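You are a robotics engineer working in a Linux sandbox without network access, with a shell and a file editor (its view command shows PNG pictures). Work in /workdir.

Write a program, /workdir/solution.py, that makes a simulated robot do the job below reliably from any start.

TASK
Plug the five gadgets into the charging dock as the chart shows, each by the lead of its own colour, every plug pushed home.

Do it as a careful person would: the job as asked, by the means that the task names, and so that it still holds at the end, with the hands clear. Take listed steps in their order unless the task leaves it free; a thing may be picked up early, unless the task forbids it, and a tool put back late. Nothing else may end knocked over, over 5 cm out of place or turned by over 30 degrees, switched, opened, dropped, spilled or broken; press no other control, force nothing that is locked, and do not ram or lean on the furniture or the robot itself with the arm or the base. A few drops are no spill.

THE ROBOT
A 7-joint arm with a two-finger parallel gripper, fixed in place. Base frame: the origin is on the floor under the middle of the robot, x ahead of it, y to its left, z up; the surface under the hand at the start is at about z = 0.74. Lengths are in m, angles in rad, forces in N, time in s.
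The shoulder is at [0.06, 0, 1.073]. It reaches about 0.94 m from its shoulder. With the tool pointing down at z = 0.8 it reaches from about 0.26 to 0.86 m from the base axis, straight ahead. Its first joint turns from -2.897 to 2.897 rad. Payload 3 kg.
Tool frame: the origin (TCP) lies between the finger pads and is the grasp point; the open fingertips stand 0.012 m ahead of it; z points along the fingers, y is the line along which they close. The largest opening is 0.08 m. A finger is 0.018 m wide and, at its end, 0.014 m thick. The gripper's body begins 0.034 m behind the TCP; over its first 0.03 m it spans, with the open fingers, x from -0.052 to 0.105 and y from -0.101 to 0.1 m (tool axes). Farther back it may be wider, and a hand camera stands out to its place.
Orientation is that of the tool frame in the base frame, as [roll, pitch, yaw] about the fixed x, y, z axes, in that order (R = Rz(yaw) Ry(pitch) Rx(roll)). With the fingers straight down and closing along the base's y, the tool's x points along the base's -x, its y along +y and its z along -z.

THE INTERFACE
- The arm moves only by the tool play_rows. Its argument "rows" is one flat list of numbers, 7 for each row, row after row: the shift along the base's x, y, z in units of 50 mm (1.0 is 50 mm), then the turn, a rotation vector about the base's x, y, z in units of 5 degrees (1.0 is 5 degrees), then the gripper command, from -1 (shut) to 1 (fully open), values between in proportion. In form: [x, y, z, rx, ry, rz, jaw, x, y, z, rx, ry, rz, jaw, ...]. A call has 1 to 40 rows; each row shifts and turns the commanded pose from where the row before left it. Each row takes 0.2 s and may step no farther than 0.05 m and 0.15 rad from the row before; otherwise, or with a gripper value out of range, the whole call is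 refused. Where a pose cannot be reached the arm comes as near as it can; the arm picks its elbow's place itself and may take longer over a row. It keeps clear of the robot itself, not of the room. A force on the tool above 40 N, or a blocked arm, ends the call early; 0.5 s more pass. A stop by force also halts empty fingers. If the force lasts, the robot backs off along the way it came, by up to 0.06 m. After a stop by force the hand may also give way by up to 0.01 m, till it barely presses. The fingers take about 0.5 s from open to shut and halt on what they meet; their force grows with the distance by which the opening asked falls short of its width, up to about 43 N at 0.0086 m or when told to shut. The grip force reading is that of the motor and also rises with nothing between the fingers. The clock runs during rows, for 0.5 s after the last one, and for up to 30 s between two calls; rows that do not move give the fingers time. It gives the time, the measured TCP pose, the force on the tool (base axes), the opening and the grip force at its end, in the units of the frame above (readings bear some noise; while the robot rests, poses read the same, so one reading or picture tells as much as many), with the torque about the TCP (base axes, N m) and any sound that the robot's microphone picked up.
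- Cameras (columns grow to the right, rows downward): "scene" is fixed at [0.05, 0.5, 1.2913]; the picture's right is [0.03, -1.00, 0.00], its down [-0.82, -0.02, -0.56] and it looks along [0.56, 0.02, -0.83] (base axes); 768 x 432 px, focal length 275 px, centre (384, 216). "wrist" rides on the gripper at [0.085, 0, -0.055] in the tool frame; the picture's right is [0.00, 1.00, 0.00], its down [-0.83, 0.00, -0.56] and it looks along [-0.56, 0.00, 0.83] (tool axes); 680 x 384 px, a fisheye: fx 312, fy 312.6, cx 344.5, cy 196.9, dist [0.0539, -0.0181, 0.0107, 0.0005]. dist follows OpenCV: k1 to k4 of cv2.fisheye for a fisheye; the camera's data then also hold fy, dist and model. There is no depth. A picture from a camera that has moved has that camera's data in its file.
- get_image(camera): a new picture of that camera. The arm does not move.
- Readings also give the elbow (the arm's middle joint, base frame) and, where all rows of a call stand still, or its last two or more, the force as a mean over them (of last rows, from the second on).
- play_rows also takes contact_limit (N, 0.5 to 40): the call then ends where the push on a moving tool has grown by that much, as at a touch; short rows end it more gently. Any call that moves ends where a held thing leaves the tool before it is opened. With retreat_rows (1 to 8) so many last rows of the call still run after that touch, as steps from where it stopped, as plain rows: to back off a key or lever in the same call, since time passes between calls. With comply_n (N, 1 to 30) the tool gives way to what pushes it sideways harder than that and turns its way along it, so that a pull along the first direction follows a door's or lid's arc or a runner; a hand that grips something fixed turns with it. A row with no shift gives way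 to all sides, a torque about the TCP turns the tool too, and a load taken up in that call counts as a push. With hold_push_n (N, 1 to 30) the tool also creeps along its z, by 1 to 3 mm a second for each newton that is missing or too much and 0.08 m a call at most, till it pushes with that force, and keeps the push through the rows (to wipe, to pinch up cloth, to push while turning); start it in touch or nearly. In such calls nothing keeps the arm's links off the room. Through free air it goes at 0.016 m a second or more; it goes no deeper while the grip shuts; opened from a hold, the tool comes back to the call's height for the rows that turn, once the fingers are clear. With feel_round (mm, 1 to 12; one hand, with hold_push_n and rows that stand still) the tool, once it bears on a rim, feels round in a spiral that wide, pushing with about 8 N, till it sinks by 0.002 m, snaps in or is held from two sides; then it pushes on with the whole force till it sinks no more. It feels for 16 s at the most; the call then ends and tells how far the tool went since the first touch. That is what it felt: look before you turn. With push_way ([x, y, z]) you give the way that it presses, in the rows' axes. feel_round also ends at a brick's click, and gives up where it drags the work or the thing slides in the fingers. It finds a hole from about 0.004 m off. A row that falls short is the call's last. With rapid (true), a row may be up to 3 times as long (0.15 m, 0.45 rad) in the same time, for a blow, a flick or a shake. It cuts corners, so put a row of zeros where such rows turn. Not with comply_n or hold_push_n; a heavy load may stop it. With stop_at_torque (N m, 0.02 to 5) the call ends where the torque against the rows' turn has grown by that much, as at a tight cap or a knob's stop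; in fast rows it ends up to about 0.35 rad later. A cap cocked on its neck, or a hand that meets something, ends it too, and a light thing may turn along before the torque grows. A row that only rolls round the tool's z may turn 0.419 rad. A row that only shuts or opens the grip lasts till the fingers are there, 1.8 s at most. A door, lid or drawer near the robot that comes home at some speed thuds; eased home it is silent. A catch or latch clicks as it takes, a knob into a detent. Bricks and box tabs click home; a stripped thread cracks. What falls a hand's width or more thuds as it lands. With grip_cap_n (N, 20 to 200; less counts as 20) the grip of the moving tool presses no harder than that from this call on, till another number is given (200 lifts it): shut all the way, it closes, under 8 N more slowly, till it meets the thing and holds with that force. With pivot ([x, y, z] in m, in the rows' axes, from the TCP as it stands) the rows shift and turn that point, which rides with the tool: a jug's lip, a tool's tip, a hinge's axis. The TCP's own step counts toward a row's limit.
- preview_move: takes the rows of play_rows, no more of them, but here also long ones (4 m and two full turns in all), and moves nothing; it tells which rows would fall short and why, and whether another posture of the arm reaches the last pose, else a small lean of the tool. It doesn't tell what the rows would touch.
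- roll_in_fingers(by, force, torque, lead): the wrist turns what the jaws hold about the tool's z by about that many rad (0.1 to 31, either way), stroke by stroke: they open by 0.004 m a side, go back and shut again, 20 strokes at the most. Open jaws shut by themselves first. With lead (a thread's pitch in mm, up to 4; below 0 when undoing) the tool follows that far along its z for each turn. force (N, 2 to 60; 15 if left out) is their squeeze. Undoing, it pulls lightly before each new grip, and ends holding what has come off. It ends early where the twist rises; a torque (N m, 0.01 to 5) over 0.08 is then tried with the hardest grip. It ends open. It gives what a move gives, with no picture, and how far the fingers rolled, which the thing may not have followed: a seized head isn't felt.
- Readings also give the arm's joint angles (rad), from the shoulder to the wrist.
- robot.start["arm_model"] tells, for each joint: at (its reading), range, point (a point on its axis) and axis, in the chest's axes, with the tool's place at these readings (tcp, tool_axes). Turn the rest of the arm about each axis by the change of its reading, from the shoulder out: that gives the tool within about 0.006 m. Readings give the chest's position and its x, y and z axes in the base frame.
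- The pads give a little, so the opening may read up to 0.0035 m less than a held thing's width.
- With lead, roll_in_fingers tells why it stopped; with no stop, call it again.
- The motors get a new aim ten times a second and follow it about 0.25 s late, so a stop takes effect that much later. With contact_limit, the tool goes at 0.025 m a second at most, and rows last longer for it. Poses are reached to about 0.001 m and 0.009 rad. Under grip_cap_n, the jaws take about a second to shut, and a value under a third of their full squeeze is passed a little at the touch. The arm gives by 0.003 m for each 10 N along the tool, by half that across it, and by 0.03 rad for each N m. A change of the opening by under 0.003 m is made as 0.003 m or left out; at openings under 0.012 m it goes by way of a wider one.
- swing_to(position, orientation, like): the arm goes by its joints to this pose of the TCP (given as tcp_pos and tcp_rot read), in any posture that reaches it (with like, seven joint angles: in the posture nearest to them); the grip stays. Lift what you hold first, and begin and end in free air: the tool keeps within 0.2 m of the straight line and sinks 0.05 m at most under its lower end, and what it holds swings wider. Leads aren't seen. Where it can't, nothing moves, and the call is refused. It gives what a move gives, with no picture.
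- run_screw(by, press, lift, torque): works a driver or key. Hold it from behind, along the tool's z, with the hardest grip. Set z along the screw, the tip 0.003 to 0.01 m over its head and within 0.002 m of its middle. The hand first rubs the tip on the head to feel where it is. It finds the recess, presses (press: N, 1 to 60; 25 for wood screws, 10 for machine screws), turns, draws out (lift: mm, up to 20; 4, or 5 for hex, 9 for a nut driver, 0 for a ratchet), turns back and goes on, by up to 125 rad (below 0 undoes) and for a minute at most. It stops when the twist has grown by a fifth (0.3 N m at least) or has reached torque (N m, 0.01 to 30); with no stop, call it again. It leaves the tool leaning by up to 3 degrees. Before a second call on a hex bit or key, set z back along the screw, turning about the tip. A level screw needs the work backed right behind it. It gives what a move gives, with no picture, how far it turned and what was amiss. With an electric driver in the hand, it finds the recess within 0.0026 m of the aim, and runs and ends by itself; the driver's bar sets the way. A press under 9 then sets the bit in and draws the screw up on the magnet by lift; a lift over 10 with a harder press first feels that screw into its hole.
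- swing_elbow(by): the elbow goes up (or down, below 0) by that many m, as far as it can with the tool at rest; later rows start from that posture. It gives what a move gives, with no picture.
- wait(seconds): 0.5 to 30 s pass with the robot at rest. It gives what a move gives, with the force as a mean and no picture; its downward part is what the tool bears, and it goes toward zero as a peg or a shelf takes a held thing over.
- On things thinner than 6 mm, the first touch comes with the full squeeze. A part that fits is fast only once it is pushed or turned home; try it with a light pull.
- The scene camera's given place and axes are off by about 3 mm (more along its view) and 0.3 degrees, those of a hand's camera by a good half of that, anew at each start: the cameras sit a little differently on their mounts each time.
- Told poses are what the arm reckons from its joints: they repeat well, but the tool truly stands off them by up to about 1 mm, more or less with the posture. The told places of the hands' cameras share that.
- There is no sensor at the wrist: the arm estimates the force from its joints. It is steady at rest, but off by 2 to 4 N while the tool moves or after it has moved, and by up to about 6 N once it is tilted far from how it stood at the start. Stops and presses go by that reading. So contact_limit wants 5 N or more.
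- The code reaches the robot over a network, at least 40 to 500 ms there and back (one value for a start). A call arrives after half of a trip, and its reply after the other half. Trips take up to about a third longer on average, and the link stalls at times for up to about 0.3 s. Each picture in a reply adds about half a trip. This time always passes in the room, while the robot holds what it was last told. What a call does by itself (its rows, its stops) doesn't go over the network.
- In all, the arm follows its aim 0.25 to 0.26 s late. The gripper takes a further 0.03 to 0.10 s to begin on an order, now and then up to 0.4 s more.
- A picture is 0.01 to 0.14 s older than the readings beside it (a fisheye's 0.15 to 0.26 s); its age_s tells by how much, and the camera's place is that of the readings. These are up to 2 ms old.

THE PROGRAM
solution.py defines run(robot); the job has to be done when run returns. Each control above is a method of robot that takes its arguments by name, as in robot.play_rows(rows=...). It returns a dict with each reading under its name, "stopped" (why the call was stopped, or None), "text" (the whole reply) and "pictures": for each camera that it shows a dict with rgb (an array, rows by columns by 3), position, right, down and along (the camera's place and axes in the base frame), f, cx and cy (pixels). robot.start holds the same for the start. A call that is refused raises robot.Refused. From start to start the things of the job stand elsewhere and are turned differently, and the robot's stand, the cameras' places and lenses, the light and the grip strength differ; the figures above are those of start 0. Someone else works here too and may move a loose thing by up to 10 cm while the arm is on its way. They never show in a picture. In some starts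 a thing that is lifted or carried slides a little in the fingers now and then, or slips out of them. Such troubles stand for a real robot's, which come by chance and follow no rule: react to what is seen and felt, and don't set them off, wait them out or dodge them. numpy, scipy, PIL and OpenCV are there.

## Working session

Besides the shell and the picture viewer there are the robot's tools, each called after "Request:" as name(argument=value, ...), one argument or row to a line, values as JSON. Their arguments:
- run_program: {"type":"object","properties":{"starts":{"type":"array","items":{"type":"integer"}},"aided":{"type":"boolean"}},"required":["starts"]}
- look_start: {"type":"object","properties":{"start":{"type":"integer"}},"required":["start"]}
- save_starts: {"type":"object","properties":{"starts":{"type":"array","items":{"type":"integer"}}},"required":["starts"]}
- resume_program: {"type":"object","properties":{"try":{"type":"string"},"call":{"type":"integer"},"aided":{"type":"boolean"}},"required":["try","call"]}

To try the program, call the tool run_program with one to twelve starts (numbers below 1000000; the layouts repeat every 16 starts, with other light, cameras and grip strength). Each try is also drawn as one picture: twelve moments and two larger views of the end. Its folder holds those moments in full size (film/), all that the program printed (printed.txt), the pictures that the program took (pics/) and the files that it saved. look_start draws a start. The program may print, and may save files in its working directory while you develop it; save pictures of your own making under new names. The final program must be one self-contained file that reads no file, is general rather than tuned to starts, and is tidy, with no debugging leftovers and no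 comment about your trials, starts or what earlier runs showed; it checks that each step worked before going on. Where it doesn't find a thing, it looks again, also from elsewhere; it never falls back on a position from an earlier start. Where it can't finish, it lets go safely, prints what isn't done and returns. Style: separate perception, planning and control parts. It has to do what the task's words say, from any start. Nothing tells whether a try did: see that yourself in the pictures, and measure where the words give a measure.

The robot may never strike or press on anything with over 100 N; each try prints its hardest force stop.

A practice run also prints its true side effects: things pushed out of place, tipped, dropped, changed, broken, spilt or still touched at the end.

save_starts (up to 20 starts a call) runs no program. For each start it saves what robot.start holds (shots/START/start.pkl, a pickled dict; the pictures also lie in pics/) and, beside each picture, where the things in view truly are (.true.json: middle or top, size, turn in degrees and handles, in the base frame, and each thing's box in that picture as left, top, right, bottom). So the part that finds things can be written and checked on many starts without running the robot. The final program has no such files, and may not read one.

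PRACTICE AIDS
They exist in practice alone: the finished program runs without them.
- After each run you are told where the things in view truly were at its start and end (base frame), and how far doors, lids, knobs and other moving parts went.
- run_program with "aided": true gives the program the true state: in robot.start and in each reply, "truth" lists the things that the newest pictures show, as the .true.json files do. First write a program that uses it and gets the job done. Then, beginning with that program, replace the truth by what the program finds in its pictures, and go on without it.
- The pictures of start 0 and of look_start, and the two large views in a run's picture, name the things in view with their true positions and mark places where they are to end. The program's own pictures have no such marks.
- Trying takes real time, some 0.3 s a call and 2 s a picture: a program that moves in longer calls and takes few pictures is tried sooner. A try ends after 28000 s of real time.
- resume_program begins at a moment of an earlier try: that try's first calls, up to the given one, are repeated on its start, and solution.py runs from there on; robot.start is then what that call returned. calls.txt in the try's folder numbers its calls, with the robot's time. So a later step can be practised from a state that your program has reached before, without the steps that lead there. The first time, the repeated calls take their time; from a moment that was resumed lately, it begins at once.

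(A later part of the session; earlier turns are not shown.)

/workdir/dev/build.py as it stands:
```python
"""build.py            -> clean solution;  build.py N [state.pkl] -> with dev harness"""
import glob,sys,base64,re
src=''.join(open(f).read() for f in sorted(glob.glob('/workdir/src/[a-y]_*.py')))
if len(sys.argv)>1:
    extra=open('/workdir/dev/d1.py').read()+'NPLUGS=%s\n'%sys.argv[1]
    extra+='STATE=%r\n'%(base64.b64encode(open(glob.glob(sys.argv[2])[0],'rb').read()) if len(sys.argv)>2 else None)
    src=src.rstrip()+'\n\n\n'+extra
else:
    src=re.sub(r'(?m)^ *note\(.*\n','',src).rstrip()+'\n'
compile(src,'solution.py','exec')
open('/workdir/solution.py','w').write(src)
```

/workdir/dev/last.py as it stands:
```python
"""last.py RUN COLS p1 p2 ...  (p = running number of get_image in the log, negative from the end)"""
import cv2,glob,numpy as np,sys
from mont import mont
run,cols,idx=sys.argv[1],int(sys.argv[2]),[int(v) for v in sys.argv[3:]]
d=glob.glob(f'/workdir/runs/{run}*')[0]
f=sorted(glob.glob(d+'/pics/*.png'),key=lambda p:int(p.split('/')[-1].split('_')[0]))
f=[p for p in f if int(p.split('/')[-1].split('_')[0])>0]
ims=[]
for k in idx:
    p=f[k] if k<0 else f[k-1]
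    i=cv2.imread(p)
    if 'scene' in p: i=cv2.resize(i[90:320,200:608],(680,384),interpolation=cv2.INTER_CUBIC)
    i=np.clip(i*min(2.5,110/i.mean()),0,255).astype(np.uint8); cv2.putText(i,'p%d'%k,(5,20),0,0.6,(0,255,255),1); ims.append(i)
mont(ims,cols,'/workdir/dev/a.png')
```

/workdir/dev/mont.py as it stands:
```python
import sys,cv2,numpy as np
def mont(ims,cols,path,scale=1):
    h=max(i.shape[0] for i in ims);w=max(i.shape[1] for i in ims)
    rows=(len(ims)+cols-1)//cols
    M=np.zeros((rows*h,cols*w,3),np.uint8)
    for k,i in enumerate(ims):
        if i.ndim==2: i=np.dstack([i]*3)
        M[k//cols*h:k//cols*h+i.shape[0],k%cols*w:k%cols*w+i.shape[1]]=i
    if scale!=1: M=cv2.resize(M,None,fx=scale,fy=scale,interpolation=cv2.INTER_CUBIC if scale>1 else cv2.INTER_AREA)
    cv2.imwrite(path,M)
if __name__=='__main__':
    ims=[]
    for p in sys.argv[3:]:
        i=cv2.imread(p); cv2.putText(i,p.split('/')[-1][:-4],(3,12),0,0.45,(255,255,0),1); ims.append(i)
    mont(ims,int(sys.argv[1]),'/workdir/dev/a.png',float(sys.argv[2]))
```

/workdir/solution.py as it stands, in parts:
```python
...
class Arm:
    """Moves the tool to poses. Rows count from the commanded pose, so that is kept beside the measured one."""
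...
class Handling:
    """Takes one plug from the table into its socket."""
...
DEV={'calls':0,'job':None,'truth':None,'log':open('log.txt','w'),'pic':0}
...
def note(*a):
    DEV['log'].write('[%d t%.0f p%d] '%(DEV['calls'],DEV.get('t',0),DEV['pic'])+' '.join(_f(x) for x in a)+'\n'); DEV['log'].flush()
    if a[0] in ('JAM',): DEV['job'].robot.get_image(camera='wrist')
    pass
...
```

```bash
cd /workdir/dev; ./sl 050_start48 169 230 170; echo; ./sl 050_start55 28 100 170; echo; ./sl 050_start57 26 60 170; ./sl 050_start50 143 175
```

```text
[169 p23] next blue W [-67. -155.2 4.3] hd88 p0 m0.05
[176 p25] over W [-65.9 -155.2 4.3] hd87 p0 m0.05 45.81 25.3mm
[179 p25] down 0.6mm 45.78 25.3mm
[180 p25] shut W a=44.2 yaw=-0.2 hold[-7.1 0. 9.2] tip[16.4 -0.1 33.4] 45.78 15.1mm 27.20
[182 p26] along 8.0mm 50 W a=44.2 yaw=-0.2 hold[-6.9 0.3 9.4] tip[16.7 0.1 33.6]
[184 p26] prop [-60. -21. 33.6] -11 -18 touch -0.2mm
[187 p26] stroked 9.65 [-3.1 3.1 7.9]
[188 p26] stroked 7.38 [-4. 1.5 7.3]
[189 p26] stroked 7.00 [-3.7 0.5 8.2]
[197 p27] SETBACK nothing was touched
[221 p33] again blue [-0.1 0. -0. ]
[228 p35] next pink W [-186.5 -107.5 4.3] hd99 p0 m0.06

[28 p7] next green W [99.4 -135.1 4.3] hd-117 p0 m0.06
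[35 p9] over W [99. -134.6 4.3] hd-118 p0 m0.05 45.73 25.3mm
[38 p9] down 0.1mm 45.84 25.3mm
[39 p9] shut W a=44.2 yaw=0.0 hold[-6.5 -0. 9. ] tip[17. 0. 33.2] 45.84 15.2mm 31.20
[41 p10] along 7.9mm 56 W a=44.2 yaw=0.0 hold[-6.4 0.3 9.1] tip[17.1 0.3 33.3]
[43 p10] prop [75. -21. 33.6] -11 -18 touch 0.4mm
[47 p10] stroked 9.65 [1.9 3.5 10. ]
[48 p10] stroked 7.38 [0.8 2.2 10.9]
[49 p10] stroked 7.00 [-0.7 2.5 10.5]
[55 p11] SETBACK the plug is not seen in the fingers
[70 p15] next pink W [-206.6 -100.9 4.3] hd101 p-0 m0.06
[77 p17] over W [-206.2 -100. 4.3] hd101 p0 m0.05 45.84 25.3mm
[80 p17] down -0.1mm 45.84 25.3mm
[81 p17] shut W a=44.2 yaw=0.1 hold[-5.3 -0. 9.9] tip[18.2 0. 34.1] 45.78 15.0mm 31.20
[83 p18] along 8.3mm 55 W a=44.2 yaw=0.1 hold[-5.7 0.2 9.5] tip[17.8 0.3 33.7]
[85 p18] prop [-60. -21. 33.6] -11 -18 touch 0.2mm
[88 p18] stroked 9.65 [-0.2 2.7 7.6]
[89 p18] stroked 7.38 [-0.5 2. 8.2]
[90 p18] stroked 7.00 [-0.3 1.4 7. ]
[96 p19] SETBACK the plug is not seen in the fingers

[26 p7] next green W [60.9 -166.8 4.3] hd-60 p0 m0.05
[33 p9] over W [60.5 -167.5 4.3] hd-60 p0 m0.05 46.07 25.3mm
[36 p9] down -0.1mm 46.12 25.3mm
[37 p9] shut W a=43.9 yaw=-0.1 hold[-5.7 0. 9.7] tip[17.7 -0. 34.1] 46.12 15.0mm 29.00
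[39 p10] along 8.7mm 50 W a=43.9 yaw=-0.1 hold[-5.4 -0.2 10.1] tip[18. -0.3 34.4]
[41 p10] prop [45. -21. 33.6] -11 -17 touch 0.2mm
[45 p10] stroked 9.65 [0.6 -0.9 6.2]
[46 p10] stroked 7.00 [-0.9 -0.6 7. ]
[54 p11] SETBACK nothing was touched
[143 p21] next blue W [-41.1 -142.5 4.3] hd85 p0 m0.05
[150 p23] over W [-39.9 -142.7 4.3] hd86 p0 m0.05 38.19 30.8mm
[153 p23] down -0.9mm 38.22 30.8mm
[154 p23] shut W a=51.8 yaw=0.1 hold[-6.5 -0. 7.7] tip[20. 0. 28.6] 38.22 15.4mm 29.40
[156 p24] along 8.2mm 63 W a=51.8 yaw=0.1 hold[-4. -0. 9.7] tip[22.6 -0. 30.6]
[158 p24] prop [-30. -21. 33.6] 0 -25 touch -1.4mm
[162 p24] stroked 13.50 [-0.2 0.7 11.5]
[163 p24] stroked 10.48 [-0.9 -2.9 12.1]
[164 p24] stroked 7.45 [0.1 -3.6 8.9]
[172 p25] SETBACK nothing was touched
```

```bash
cd /workdir/dev; python3 last.py 050_start55 3 10 11 12 13 14 15
```

```text
(no output)
```

View /workdir/dev/a.png

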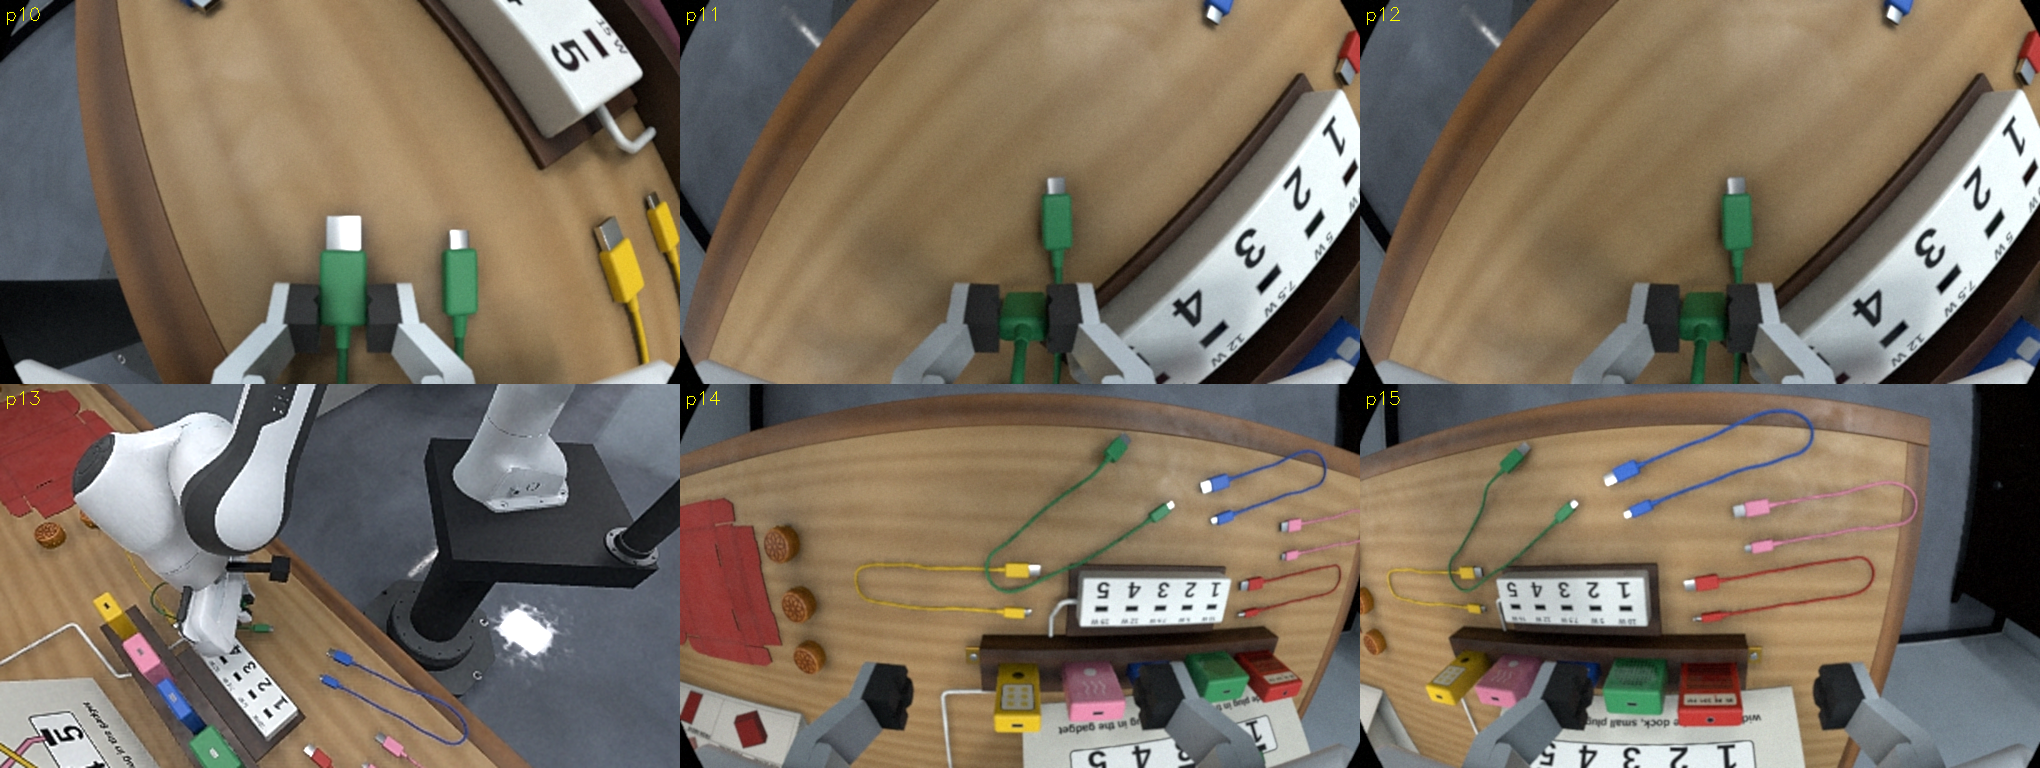

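```bash
cd /workdir/dev; ls ../runs/050_start55/*.pkl | xargs -n1 basename | sort -V | head -4; sed -n 41,58p ../runs/050_start55/calls.txt | cut -c1-260; python3 build.py 1 '/workdir/runs/050_start55/state2?.pkl'; cat >> ../solution.py <<'EOF'
_fo=Arm.follow
def _ff(s,poses,**o):
    r=_fo(s,poses,**o)
    if poses and DEV.get('h') and DEV['h'].grip is not None:
        note('moved',len(poses),s.force); s.robot.get_image(camera='wrist')
    return r
Arm.follow=_ff
def _stop(s): raise KeyError('stop')
Handling.lay_out_lead=_stop
Handling.give_up=_stop
EOF
```

```text
cal.pkl
state22.pkl
state62.pkl
state103.pkl
41 86.1 s get_image
42 96.0 s play_rows
43 98.2 s play_rows
44 99.7 s play_rows
45 101.1 s play_rows
46 102.2 s play_rows
47 103.7 s play_rows
48 105.3 s play_rows
49 106.8 s play_rows
50 108.9 s play_rows
51 112.4 s play_rows
52 114.9 s play_rows
53 116.0 s play_rows
54 117.1 s play_rows
55 117.5 s get_image
56 118.2 s get_image
57 118.9 s get_image
58 120.8 s play_rows
```

Request:
resume_program(
  try="050_start55",
  call=22,
  aided=true,
)

```text
start 55: the program ran to its end; ended at 136 s after 53 calls; force stops 0; side effects: dock lead green a is still touched; picture: runs/051_start55/film.png
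truly, at the start (base frame, m): red lead middle [0.309, 0.646, 0.742]; wide red plug middle [0.388, 0.561, 0.744], turned 60.0 degrees; small red plug middle [0.413, 0.595, 0.745], turned -45.0 degrees; green lead middle [0.536, 0.199, 0.742]; wide green plug middle [0.483, 0.302, 0.744], turned -129.0 degrees; small green plug middle [0.524, 0.313, 0.744], turned 105.0 degrees; blue lead middle [0.265, 0.483, 0.742]; wide blue plug middle [0.361, 0.417, 0.744], turned 59.0 degrees; small blue plug middle [0.376, 0.456, 0.744], turned -25.0 degrees; pink lead middle [0.21, 0.621, 0.742]; wide pink plug middle [0.293, 0.54, 0.744], turned 50.0 degrees; small pink plug middle [0.315, 0.575, 0.744], turned -35.0 degrees; yellow lead middle [0.694, 0.266, 0.742]; wide yellow plug middle [0.603, 0.338, 0.744], turned 42.0 degrees; small yellow plug middle [0.636, 0.364, 0.744], turned 124.0 degrees; mooncake middle [0.78, 0.094, 0.753], turned -45.0 degrees
truly, at the end (base frame, m): red lead middle [0.309, 0.646, 0.742]; wide red plug middle [0.388, 0.561, 0.744], turned 60.0 degrees; small red plug middle [0.413, 0.595, 0.745], turned -45.0 degrees; green lead middle [0.571, 0.343, 0.778]; wide green plug middle [0.498, 0.345, 0.773], turned 0.0 degrees; small green plug middle [0.471, 0.383, 0.745], turned -95.0 degrees; blue lead middle [0.265, 0.483, 0.742]; wide blue plug middle [0.361, 0.417, 0.744], turned 59.0 degrees; small blue plug middle [0.376, 0.456, 0.744], turned -25.0 degrees; pink lead middle [0.21, 0.621, 0.742]; wide pink plug middle [0.293, 0.54, 0.744], turned 50.0 degrees; small pink plug middle [0.315, 0.575, 0.744], turned -35.0 degrees; yellow lead middle [0.694, 0.266, 0.742]; wide yellow plug middle [0.603, 0.338, 0.744], turned 18.0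 degrees; small yellow plug middle [0.636, 0.364, 0.744], turned 123.0 degrees; hand warmer middle [0.619, 0.467, 0.797], turned -45.0 degrees
CRASH ug_in(plug)
    ~~~~~~~~~~~~~~~~~~~~~~~~~~~~~~~~~~~~~~~~~~~~^^^^^^
  File "solution.py", line 1508, in plug_in
    self.lay_out_lead()
    ~~~~~~~~~~~~~~~~~^^
  File "solution.py", line 2262, in _stop
    def _stop(s): raise KeyError('stop')
                  ^^^^^^^^^^^^^^^^^^^^^^
KeyError: 'stop'

seated 0 attempts 1
```

```bash
cd /workdir/dev; ./sl 051_start55 38 100 150; python3 last.py 050_start48 3 26 27 28; cp a.png b.png; python3 last.py 050_start57 3 10 11 12; cp a.png c.png;  python3 last.py 050_start50 3 24 25 26; python3 -c "
import cv2,numpy as np
cv2.imwrite('a.png',np.vstack([cv2.imread(f) for f in ('b.png','c.png','a.png')]))"
```

```text
[40 p5] down 0.7mm 46.01 25.3mm
[41 p5] shut W a=44.0 yaw=-0.0 hold[-7.3 0. 9.1] tip[16.2 -0. 33.4] 46.01 15.2mm 31.10
[42 p5] moved 1 [0.3 0.4 2.1]
[43 p6] truth hold~ [0.7 -0. 16.5] site [98. -132.4 5. ] tilt 90 yaw 179.00 lean 46.01
[44 p7] truth hold~ [0.7 -0. 16.5] site [98. -132.4 5. ] tilt 90 yaw 179.00 lean 46.01
[44 p7] along 7.8mm 51 W a=44.0 yaw=-0.0 hold[-7.2 0.2 9.2] tip[16.3 0.2 33.5]
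[45 p7] moved 26 [0.2 0.8 1.5]
[46 p8] truth hold~ [0.5 0. 16.5] site [70.6 -24.2 67. ] tilt 11 yaw 0.0mm lean -55.12
[47 p8] moved 9 [0.1 1.3 2. ]
[48 p9] truth hold~ [1.2 0.2 16.1] site [70.6 -24.2 57. ] tilt 11 yaw 0.0mm lean -55.18
[48 p9] prop [75. -21. 33.6] -11 -17 touch 0.6mm
[49 p9] moved 3 [0.2 1.3 1.4]
[50 p10] truth hold~ [1.2 0. 16.2] site [70.6 -24.2 57. ] tilt 11 yaw 0.0mm lean -55.18
[51 p10] moved 2 [-0.7 0.9 9. ]
[52 p11] truth hold~ [1.2 0. 16.2] site [70.6 -24.2 57. ] tilt 11 yaw 0.0mm lean -55.52
[53 p11] moved 1 [-0.6 0.9 11.3]
[54 p12] truth hold~ [1.2 0. 16.1] site [70.6 -24.2 57. ] tilt 11 yaw 0.0mm lean -55.58
[55 p12] moved 4 [1.5 -0.4 10.6]
[56 p13] truth hold~ [-1.3 -0.5 18. ] site [68.5 -26.3 56. ] tilt 21 yaw 0.0mm lean -55.52
[56 p13] stroked 9.65 [1.5 -0.4 9.1]
[57 p13] moved 4 [0.8 0.5 7.8]
[58 p14] truth hold~ [-3.2 -0.2 17.7] site [64.9 -29.8 54. ] tilt 32 yaw 0.0mm lean -55.41
[58 p14] stroked 7.00 [0.8 0.5 6.3]
[59 p14] moved 2 [-0.3 1.7 -1.5]
[60 p15] truth hold~ [-3.1 -0.6 17.6] site [65.6 -30.5 65. ] tilt 32 yaw 0.0mm lean -54.89
[61 p15] moved 14 [-0.5 0.8 0.5]
[62 p16] truth hold~ [-4. -0.1 17.9] site [91.7 -77.9 27. ] tilt 46 yaw 0.0mm lean 24.12
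[63 p16] moved 21 [0.1 0.3 -1.1]
[64 p17] truth hold~ [-3.7 -0.4 17.6] site [91.7 -77.9 17. ] tilt 48 yaw 0.0mm lean 24.12
[65 p17] moved 1 [0.1 0.4 -1.4]
[66 p18] truth hold~ [-3.6 -0.3 17.1] site [91.7 -77.9 27. ] tilt 48 yaw 0.0mm lean 24.12
[67 p18] moved 1 [0.2 0.3 -1.6]
[68 p19] truth hold~ [-3.6 -0.4 17.5] site [91.7 -77.9 27. ] tilt 48 yaw 0.0mm lean 24.12
[69 p20] truth hold~ [-3.6 -0.4 17.5] site [91.7 -77.9 27. ] tilt 48 yaw 0.0mm lean 24.12
[70 p20] moved 8 [0.3 1.9 0.2]
[71 p21] truth hold~ [-3.1 0.3 17. ] site [78.9 -93.5 36. ] tilt 9 yaw 0.0mm lean -33.80
[72 p21] moved 9 [0.3 1.5 1. ]
[73 p22] truth hold~ [-3.3 -0.1 17.4] site [78.9 -93.5 23. ] tilt 9 yaw 0.0mm lean -33.80
[74 p22] moved 1 [1.2 1.2 -1.1]
[75 p23] truth hold~ [-2.9 0.2 18.1] site [77.5 -93.5 33. ] tilt 9 yaw 0.0mm lean -33.80
[75 p23] expected W a=26.0 yaw=-0.0 hold[-8.2 0.2 9.3] tip[6.6 0.2 39.6]
[75 p23] pivoted W a=25.5 yaw=-0.0 hold[-8.7 0.1 8.4] tip[5.8 0. 38.8] 15.2mm [-0. -0. 0. -0.3]
[75 p23] Traceback (most recent call last):
```

View /workdir/dev/a.png

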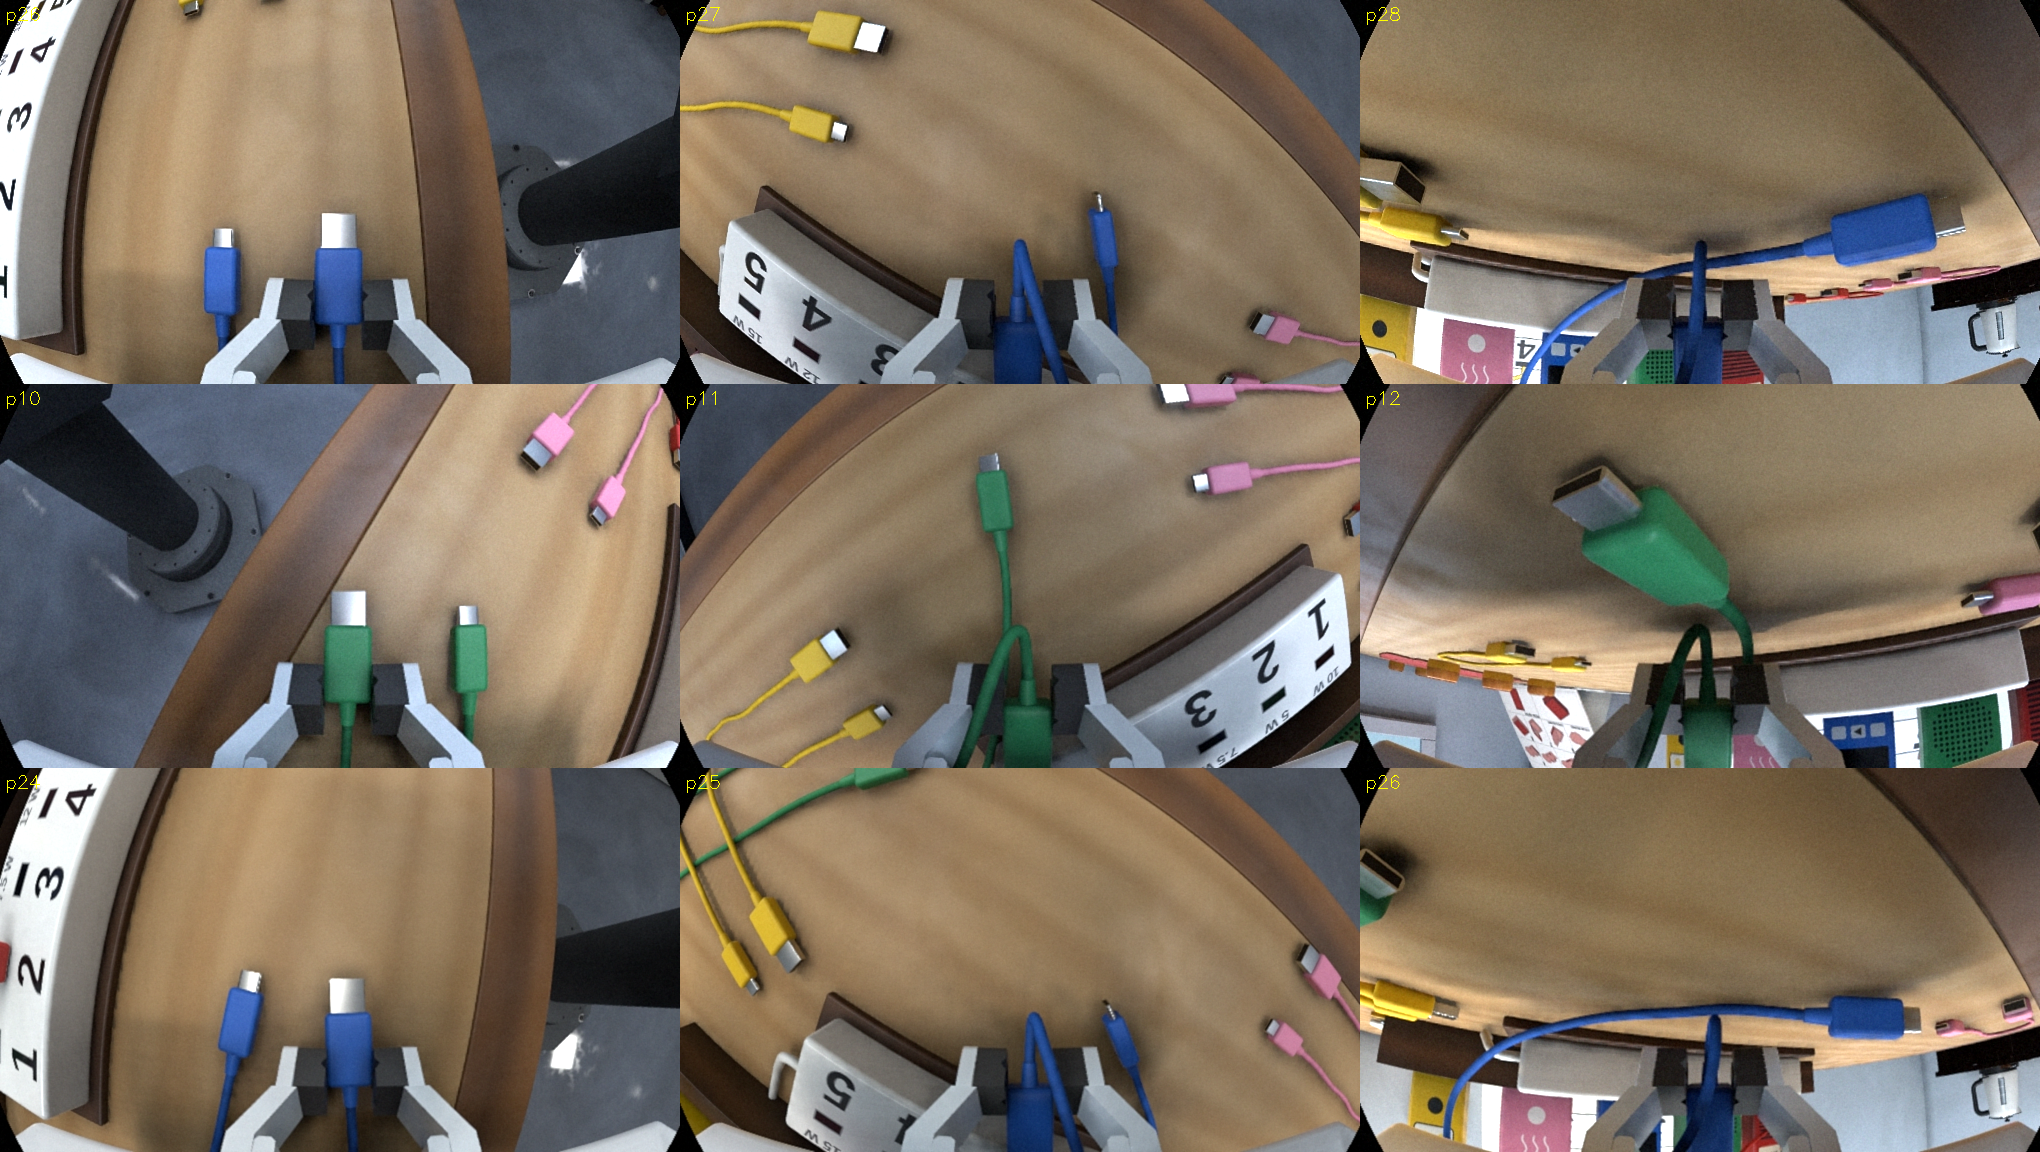

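```bash
cd /workdir/dev; ./sl 050_start55 240 341 150 | grep -v stroked; ./sl 050_start55 445 527 150 | grep -v -E "stroked|tap"
```

```text
[253 p41] expected W a=26.0 yaw=0.3 hold[-7.3 0.1 7.6] tip[7.5 0.2 37.9]
[253 p41] pivoted W a=28.9 yaw=0.3 hold[-7.1 -0.1 4.2] tip[9.2 0.1 33.7] 15.2mm [-0.1 2.6 -0.2 -1.2]
[257 p41] hanging [-157.9 -238.1 414.3]
[258 p41] laid
[261 p42] hover -0.0mm 0.81 [1. 0.5 -0.1 2.2 -0.1 -0.1 0.3]
[263 p42] touch -1.2mm 0.80
[263 p42] grip W a=29.0 yaw=0.3 hold[-6.7 -0.1 3.7] tip[9.7 0.1 33.2] hole [0.3 1.4 -0.7]
[268 p42] tap [-0. -0.] [0. 0.2] 0.7mm 12.00
[270 p42] tap [-0. -0.8] [0.1 -0.7] 0.3mm 7.00
[273 p42] tap [-0. 1.] [0.3 0.9] 0.8mm 11.00
[276 p42] tap [-0.6 0.4] [-0.6 0.2] 0.8mm 12.80
[278 p42] tap [-0.2 -1.2] [-0.8 -0.8] 0.3mm 6.80
[281 p42] tap [-0.2 1.4] [-0.4 1.3] 1.5mm 10.20
[284 p42] tap [0.6 -0.4] [0.3 -0.6] 0.8mm 11.40
[288 p43] hover -0.0mm 0.90 [1.1 0.5 -0.2 2.2 -0.1 -0.1 0.3]
[290 p43] touch -1.0mm -0.40
[292 p43] leaning 6.19 -1.2mm
[292 p43] grip W a=29.0 yaw=0.3 hold[-6.1 -0.1 3. ] tip[10.3 0.1 32.5] hole [0.3 0.8 -0.5]
[297 p43] tap [-0. -0.] [-0.3 -0.9] 0.7mm 8.00
[300 p43] tap [-0. 0.4] [0.1 0.8] 1.1mm 8.40
[303 p43] tap [0.2 -0.2] [0.2 -0.3] 0.9mm 12.00
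[306 p43] tap [-0.4 0.2] [-0.4 -0. ] 0.8mm 10.40
[309 p43] tap [-0.4 1.2] [-0.2 1.6] 3.3mm 7.70
[309 p43] push 3.3mm 7.70 False [0. 0. 0.] [0.1 0.3 9.1]
[310 p43] push 3.9mm 13.90 False [0.1 0.1 -0.6] [1.4 -0.5 15.3]
[314 p44] hover -0.4mm 0.89 [1.1 0.6 -0.2 2.2 -0.1 -0.2 0.3]
[316 p44] touch -0.9mm 0.70
[318 p44] leaning 2.98 -1.0mm
[318 p44] grip W a=31.5 yaw=0.3 hold[-6.7 -0.1 3.5] tip[10.9 0.1 32.3] hole [0.4 1. -0.5]
[323 p44] tap [-0. -0.] [-0.2 -0.1] 0.7mm 10.40
[326 p44] tap [0.2 0.6] [0.1 0.4] 0.6mm 11.00
[328 p44] tap [0.2 -1. ] [0.2 -1.5] 0.4mm 4.40
[331 p44] tap [0.4 -0.4] [0. -0.1] 0.6mm 11.00
[334 p44] tap [-0.2 1.2] [0. 1.3] 0.9mm 12.60
[337 p44] tap [0.6 -0.4] [0.8 -0.6] 0.7mm 11.00
[340 p44] tap [-0.6 -0.8] [-0.7 -0.7] 0.6mm 11.20
[341 p44] SETBACK the plug did not go into the hole
[453 p65] expected W a=26.0 yaw=-0.0 hold[-5.3 0.4 12.6] tip[9.5 0.4 43. ]
[453 p65] pivoted W a=25.1 yaw=-0.0 hold[-4.7 -0.1 11.5] tip[9.6 -0.1 42.1] 15.0mm [0.1 0.3 -0.2 0.1]
[457 p65] hanging [123.9 -235.5 422.1]
[458 p65] laid
[461 p66] hover 0.1mm 0.83 [0.7 0.5 0.1 2.2 -0.1 0. 0. ]
[463 p66] touch 5.8mm 1.10
[465 p66] touch -0.0mm -0.40
[465 p66] grip W a=25.0 yaw=-0.0 hold[-4.8 -0.1 11.4] tip[9.5 -0.1 42. ] hole [0.5 0.3 0. ]
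[490 p67] hover 0.2mm 0.81 [0.7 0.5 0.1 2.2 -0.1 0. 0. ]
[492 p67] touch 6.1mm 1.20
[494 p67] touch 0.2mm 3.20
[496 p67] leaning 0.40 -0.2mm
[496 p67] grip W a=26.5 yaw=-0.0 hold[-5. -0.1 11.2] tip[10.1 -0.1 41.4] hole [0.1 0.1 0.2]
[517 p68] hover -0.4mm 0.75 [0.7 0.5 0.1 2.2 -0.1 -0.1 0. ]
[519 p68] touch 5.6mm 1.70
[521 p68] touch 2.8mm 0.30
[523 p68] touch 3.1mm 2.20
[526 p68] hanging [-26.1 -238. 422.4]
[527 p68] laid
[527 p68] SETBACK the plug did not go into the hole
```

```bash
cd /workdir/dev; python3 last.py 050_start55 3 41 42 43 44 67 68
```

```text
(no output)
```

View /workdir/dev/a.png

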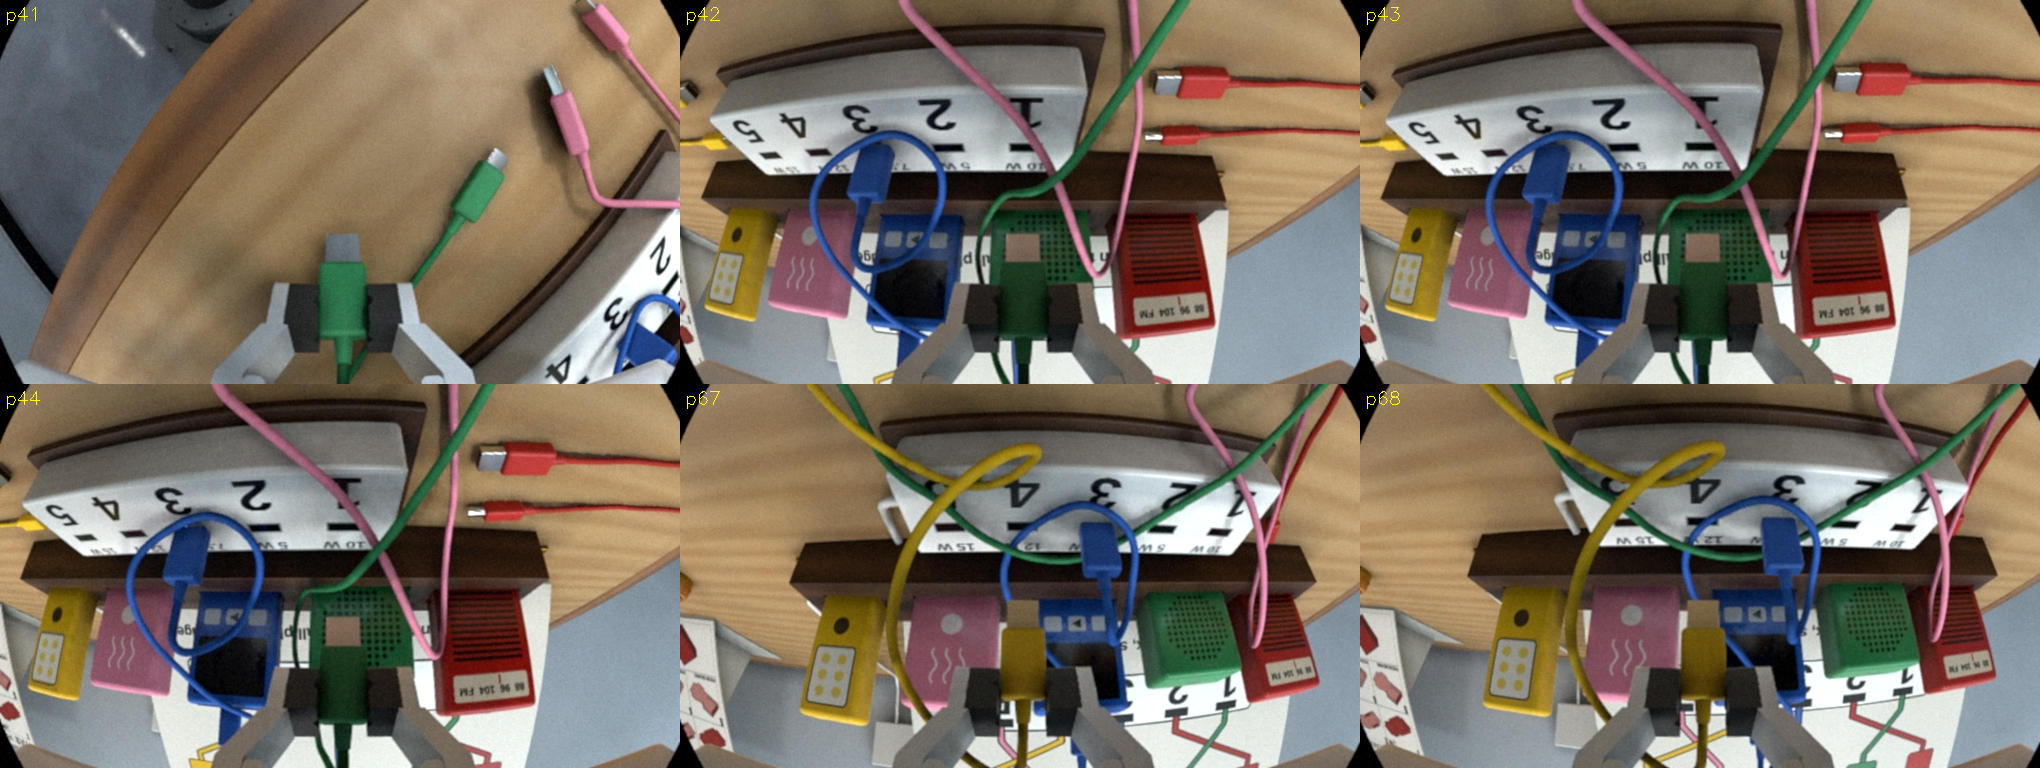

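```bash
cd /workdir/dev; ./sl 050_start48 528 720 200 | grep -v -E "seat .* True"; 
```

```text
[528 p73] shut sE a=59.1 yaw=-0.1 hold[-8.3 0. 10.5] tip[15.5 -0. 24.7] 30.88 7.3mm 26.30
[530 p74] along 5.7mm 64 sE a=59.1 yaw=-0.1 hold[-8.5 -0.2 10.4] tip[15.3 -0.2 24.6]
[532 p74] prop [75. -21. 33.6] 9 -33 touch 0.2mm
[536 p74] stroked 15.00 [-0.5 4.6 12.5]
[537 p74] stroked 13.84 [-1.3 5.2 11.2]
[538 p74] stroked 11.02 [-2.7 4.7 12.4]
[539 p74] stroked 8.21 [-2.7 1.8 11.9]
[548 p75] expected sE a=26.0 yaw=-0.1 hold[-10.2 -0.2 9.1] tip[2. -0.2 34.1]
[548 p75] pivoted sE a=-3.7 yaw=-0.1 hold[-13.1 -0.2 4. ] tip[-14.8 -0.2 31.7] 7.3mm [-0.1 0.1 0. -1.6]
[551 p76] hover 0.0mm 0.63 [0.1 0.9 0.9 1.3 -0.8 1.2 -1.3]
[553 p76] touch -0.9mm 0.80
[553 p76] grip sE a=-3.6 yaw=-0.1 hold[-12.8 -0.2 3.7] tip[-14.6 -0.2 31.4] hole [-1.1 0.8 -0.6]
[558 p76] tap [-0. -0.] [0.4 0.1] 0.8mm 8.80
[558 p76] push 0.8mm 8.80 False [0. 0. 0.] [-0.2 -0.1 8.9]
[559 p76] push 1.1mm 15.10 False [0.5 -0.1 -0.3] [0. -1.3 15.2]
[560 p76] push 3.5mm 16.90 False [2.1 -1.4 -2.7] [1.4 -3.4 17. ]
[561 p76] push 6.3mm 18.80 False [2.8 -2.3 -5.5] [4.4 -6. 18.9]
[562 p76] push 8.4mm 21.30 False [3.7 -3.1 -7.5] [8. -9.9 21.4]
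[563 p76] push 9.8mm 24.30 False [4.2 -3.4 -8.8] [11. -14.5 24.4]
[563 p76] JAM 9.8mm 24.30 [4.7 -0.5]
[565 p77] push 10.8mm 6.70 False [0. 0. 0.] [0. 0.8 6.8]
[566 p77] push 10.9mm 11.40 False [0.5 0. -0.1] [-0.7 -1. 11.5]
[567 p77] push 11.1mm 17.90 False [0.7 -0.3 -0.3] [-0.7 -2.6 18. ]
[568 p77] push 11.2mm 24.40 False [1.3 -0.6 -0.4] [0.3 -3.4 24.5]
[569 p77] push 11.3mm 28.00 False [1.7 -0.5 -0.5] [-0.9 -5.6 28.1]
[570 p77] push 11.4mm 32.00 False [1.1 -0.8 -0.6] [1.3 -5.8 32.1]
[570 p77] JAM 11.4mm 32.00 [1.4 -0.2]
[572 p78] push 9.7mm 8.60 False [0. 0. 0.] [-1. -0.5 8.7]
[573 p78] push 9.8mm 14.90 False [0.2 0.2 -0.1] [-1.9 -2.1 15. ]
[574 p78] push 9.8mm 21.20 False [0.3 0.1 -0.2] [-1.5 -3.1 21.3]
[575 p78] push 10.6mm 24.50 False [1.5 -0.6 -1. ] [0.2 -2.8 24.6]
[576 p78] push 11.1mm 28.10 False [1.9 -1. -1.5] [0.8 -4.7 28.2]
[577 p78] push 11.1mm 29.70 False [1.9 -0.9 -1.4] [2.2 -6. 29.8]
[577 p78] JAM 11.1mm 29.70 [1.7 -0.7]
[579 p79] push 13.1mm 3.40 False [0. 0. 0.] [-3.5 3.2 3.5]
[580 p79] push 13.0mm 8.70 False [0.3 0.3 0. ] [-3.9 2.7 8.8]
[581 p79] push 13.2mm 15.50 False [0.5 0.3 -0.2] [-5.4 1.2 15.6]
[582 p79] push 16.9mm 16.70 False [3.3 -1.9 -3.9] [0.9 -2.5 16.8]
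[585 p80] stuck
[589 p80] after
[662 p103] seat red False ['99999999999999999999', '99999999999999999999', '99999999999999999999']
[662 p103] seat green False ['00000159999999999999', '00000199999999999999', '00000039999999999999']
[662 p103] seat pink False ['89999999999999999999', '99999999999999999999', '99999999999999999999']
[662 p103] seat yellow False ['21467888876665446787', '00000000000000000000', '99999999999999999984']
[666 p103] regrip 11.6mm
[683 p106] seat red False ['99999999999999999999', '99999999999999999999', '99999999999999999999']
[683 p106] seat green False ['10000019999999999999', '00000079999999999999', '10000059999999999999']
[683 p106] seat pink False ['88899999999999999999', '99999999999999999999', '89999999999999999999']
[683 p106] seat yellow False ['99999999999999999963', '99999998877664321000', '10257899874211235788']
[687 p106] regrip 11.6mm
[703 p109] seat red False ['99999999999999999999', '99999999999999999999', '99999999999999999999']
[703 p109] seat green False ['00000059999999999999', '00000289999999999999', '00000199999999999999']
[703 p109] seat pink False ['89999999999999999999', '78999999999988999999', '78889888888888889999']
[703 p109] seat yellow False ['99999999999999999984', '88999999999986420000', '22367999875433457888']
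```

```bash
cd /workdir/dev; python3 last.py 050_start48 3 75 76 77 80 81 82 -3 -2 -1
```

```text
(no output)
```

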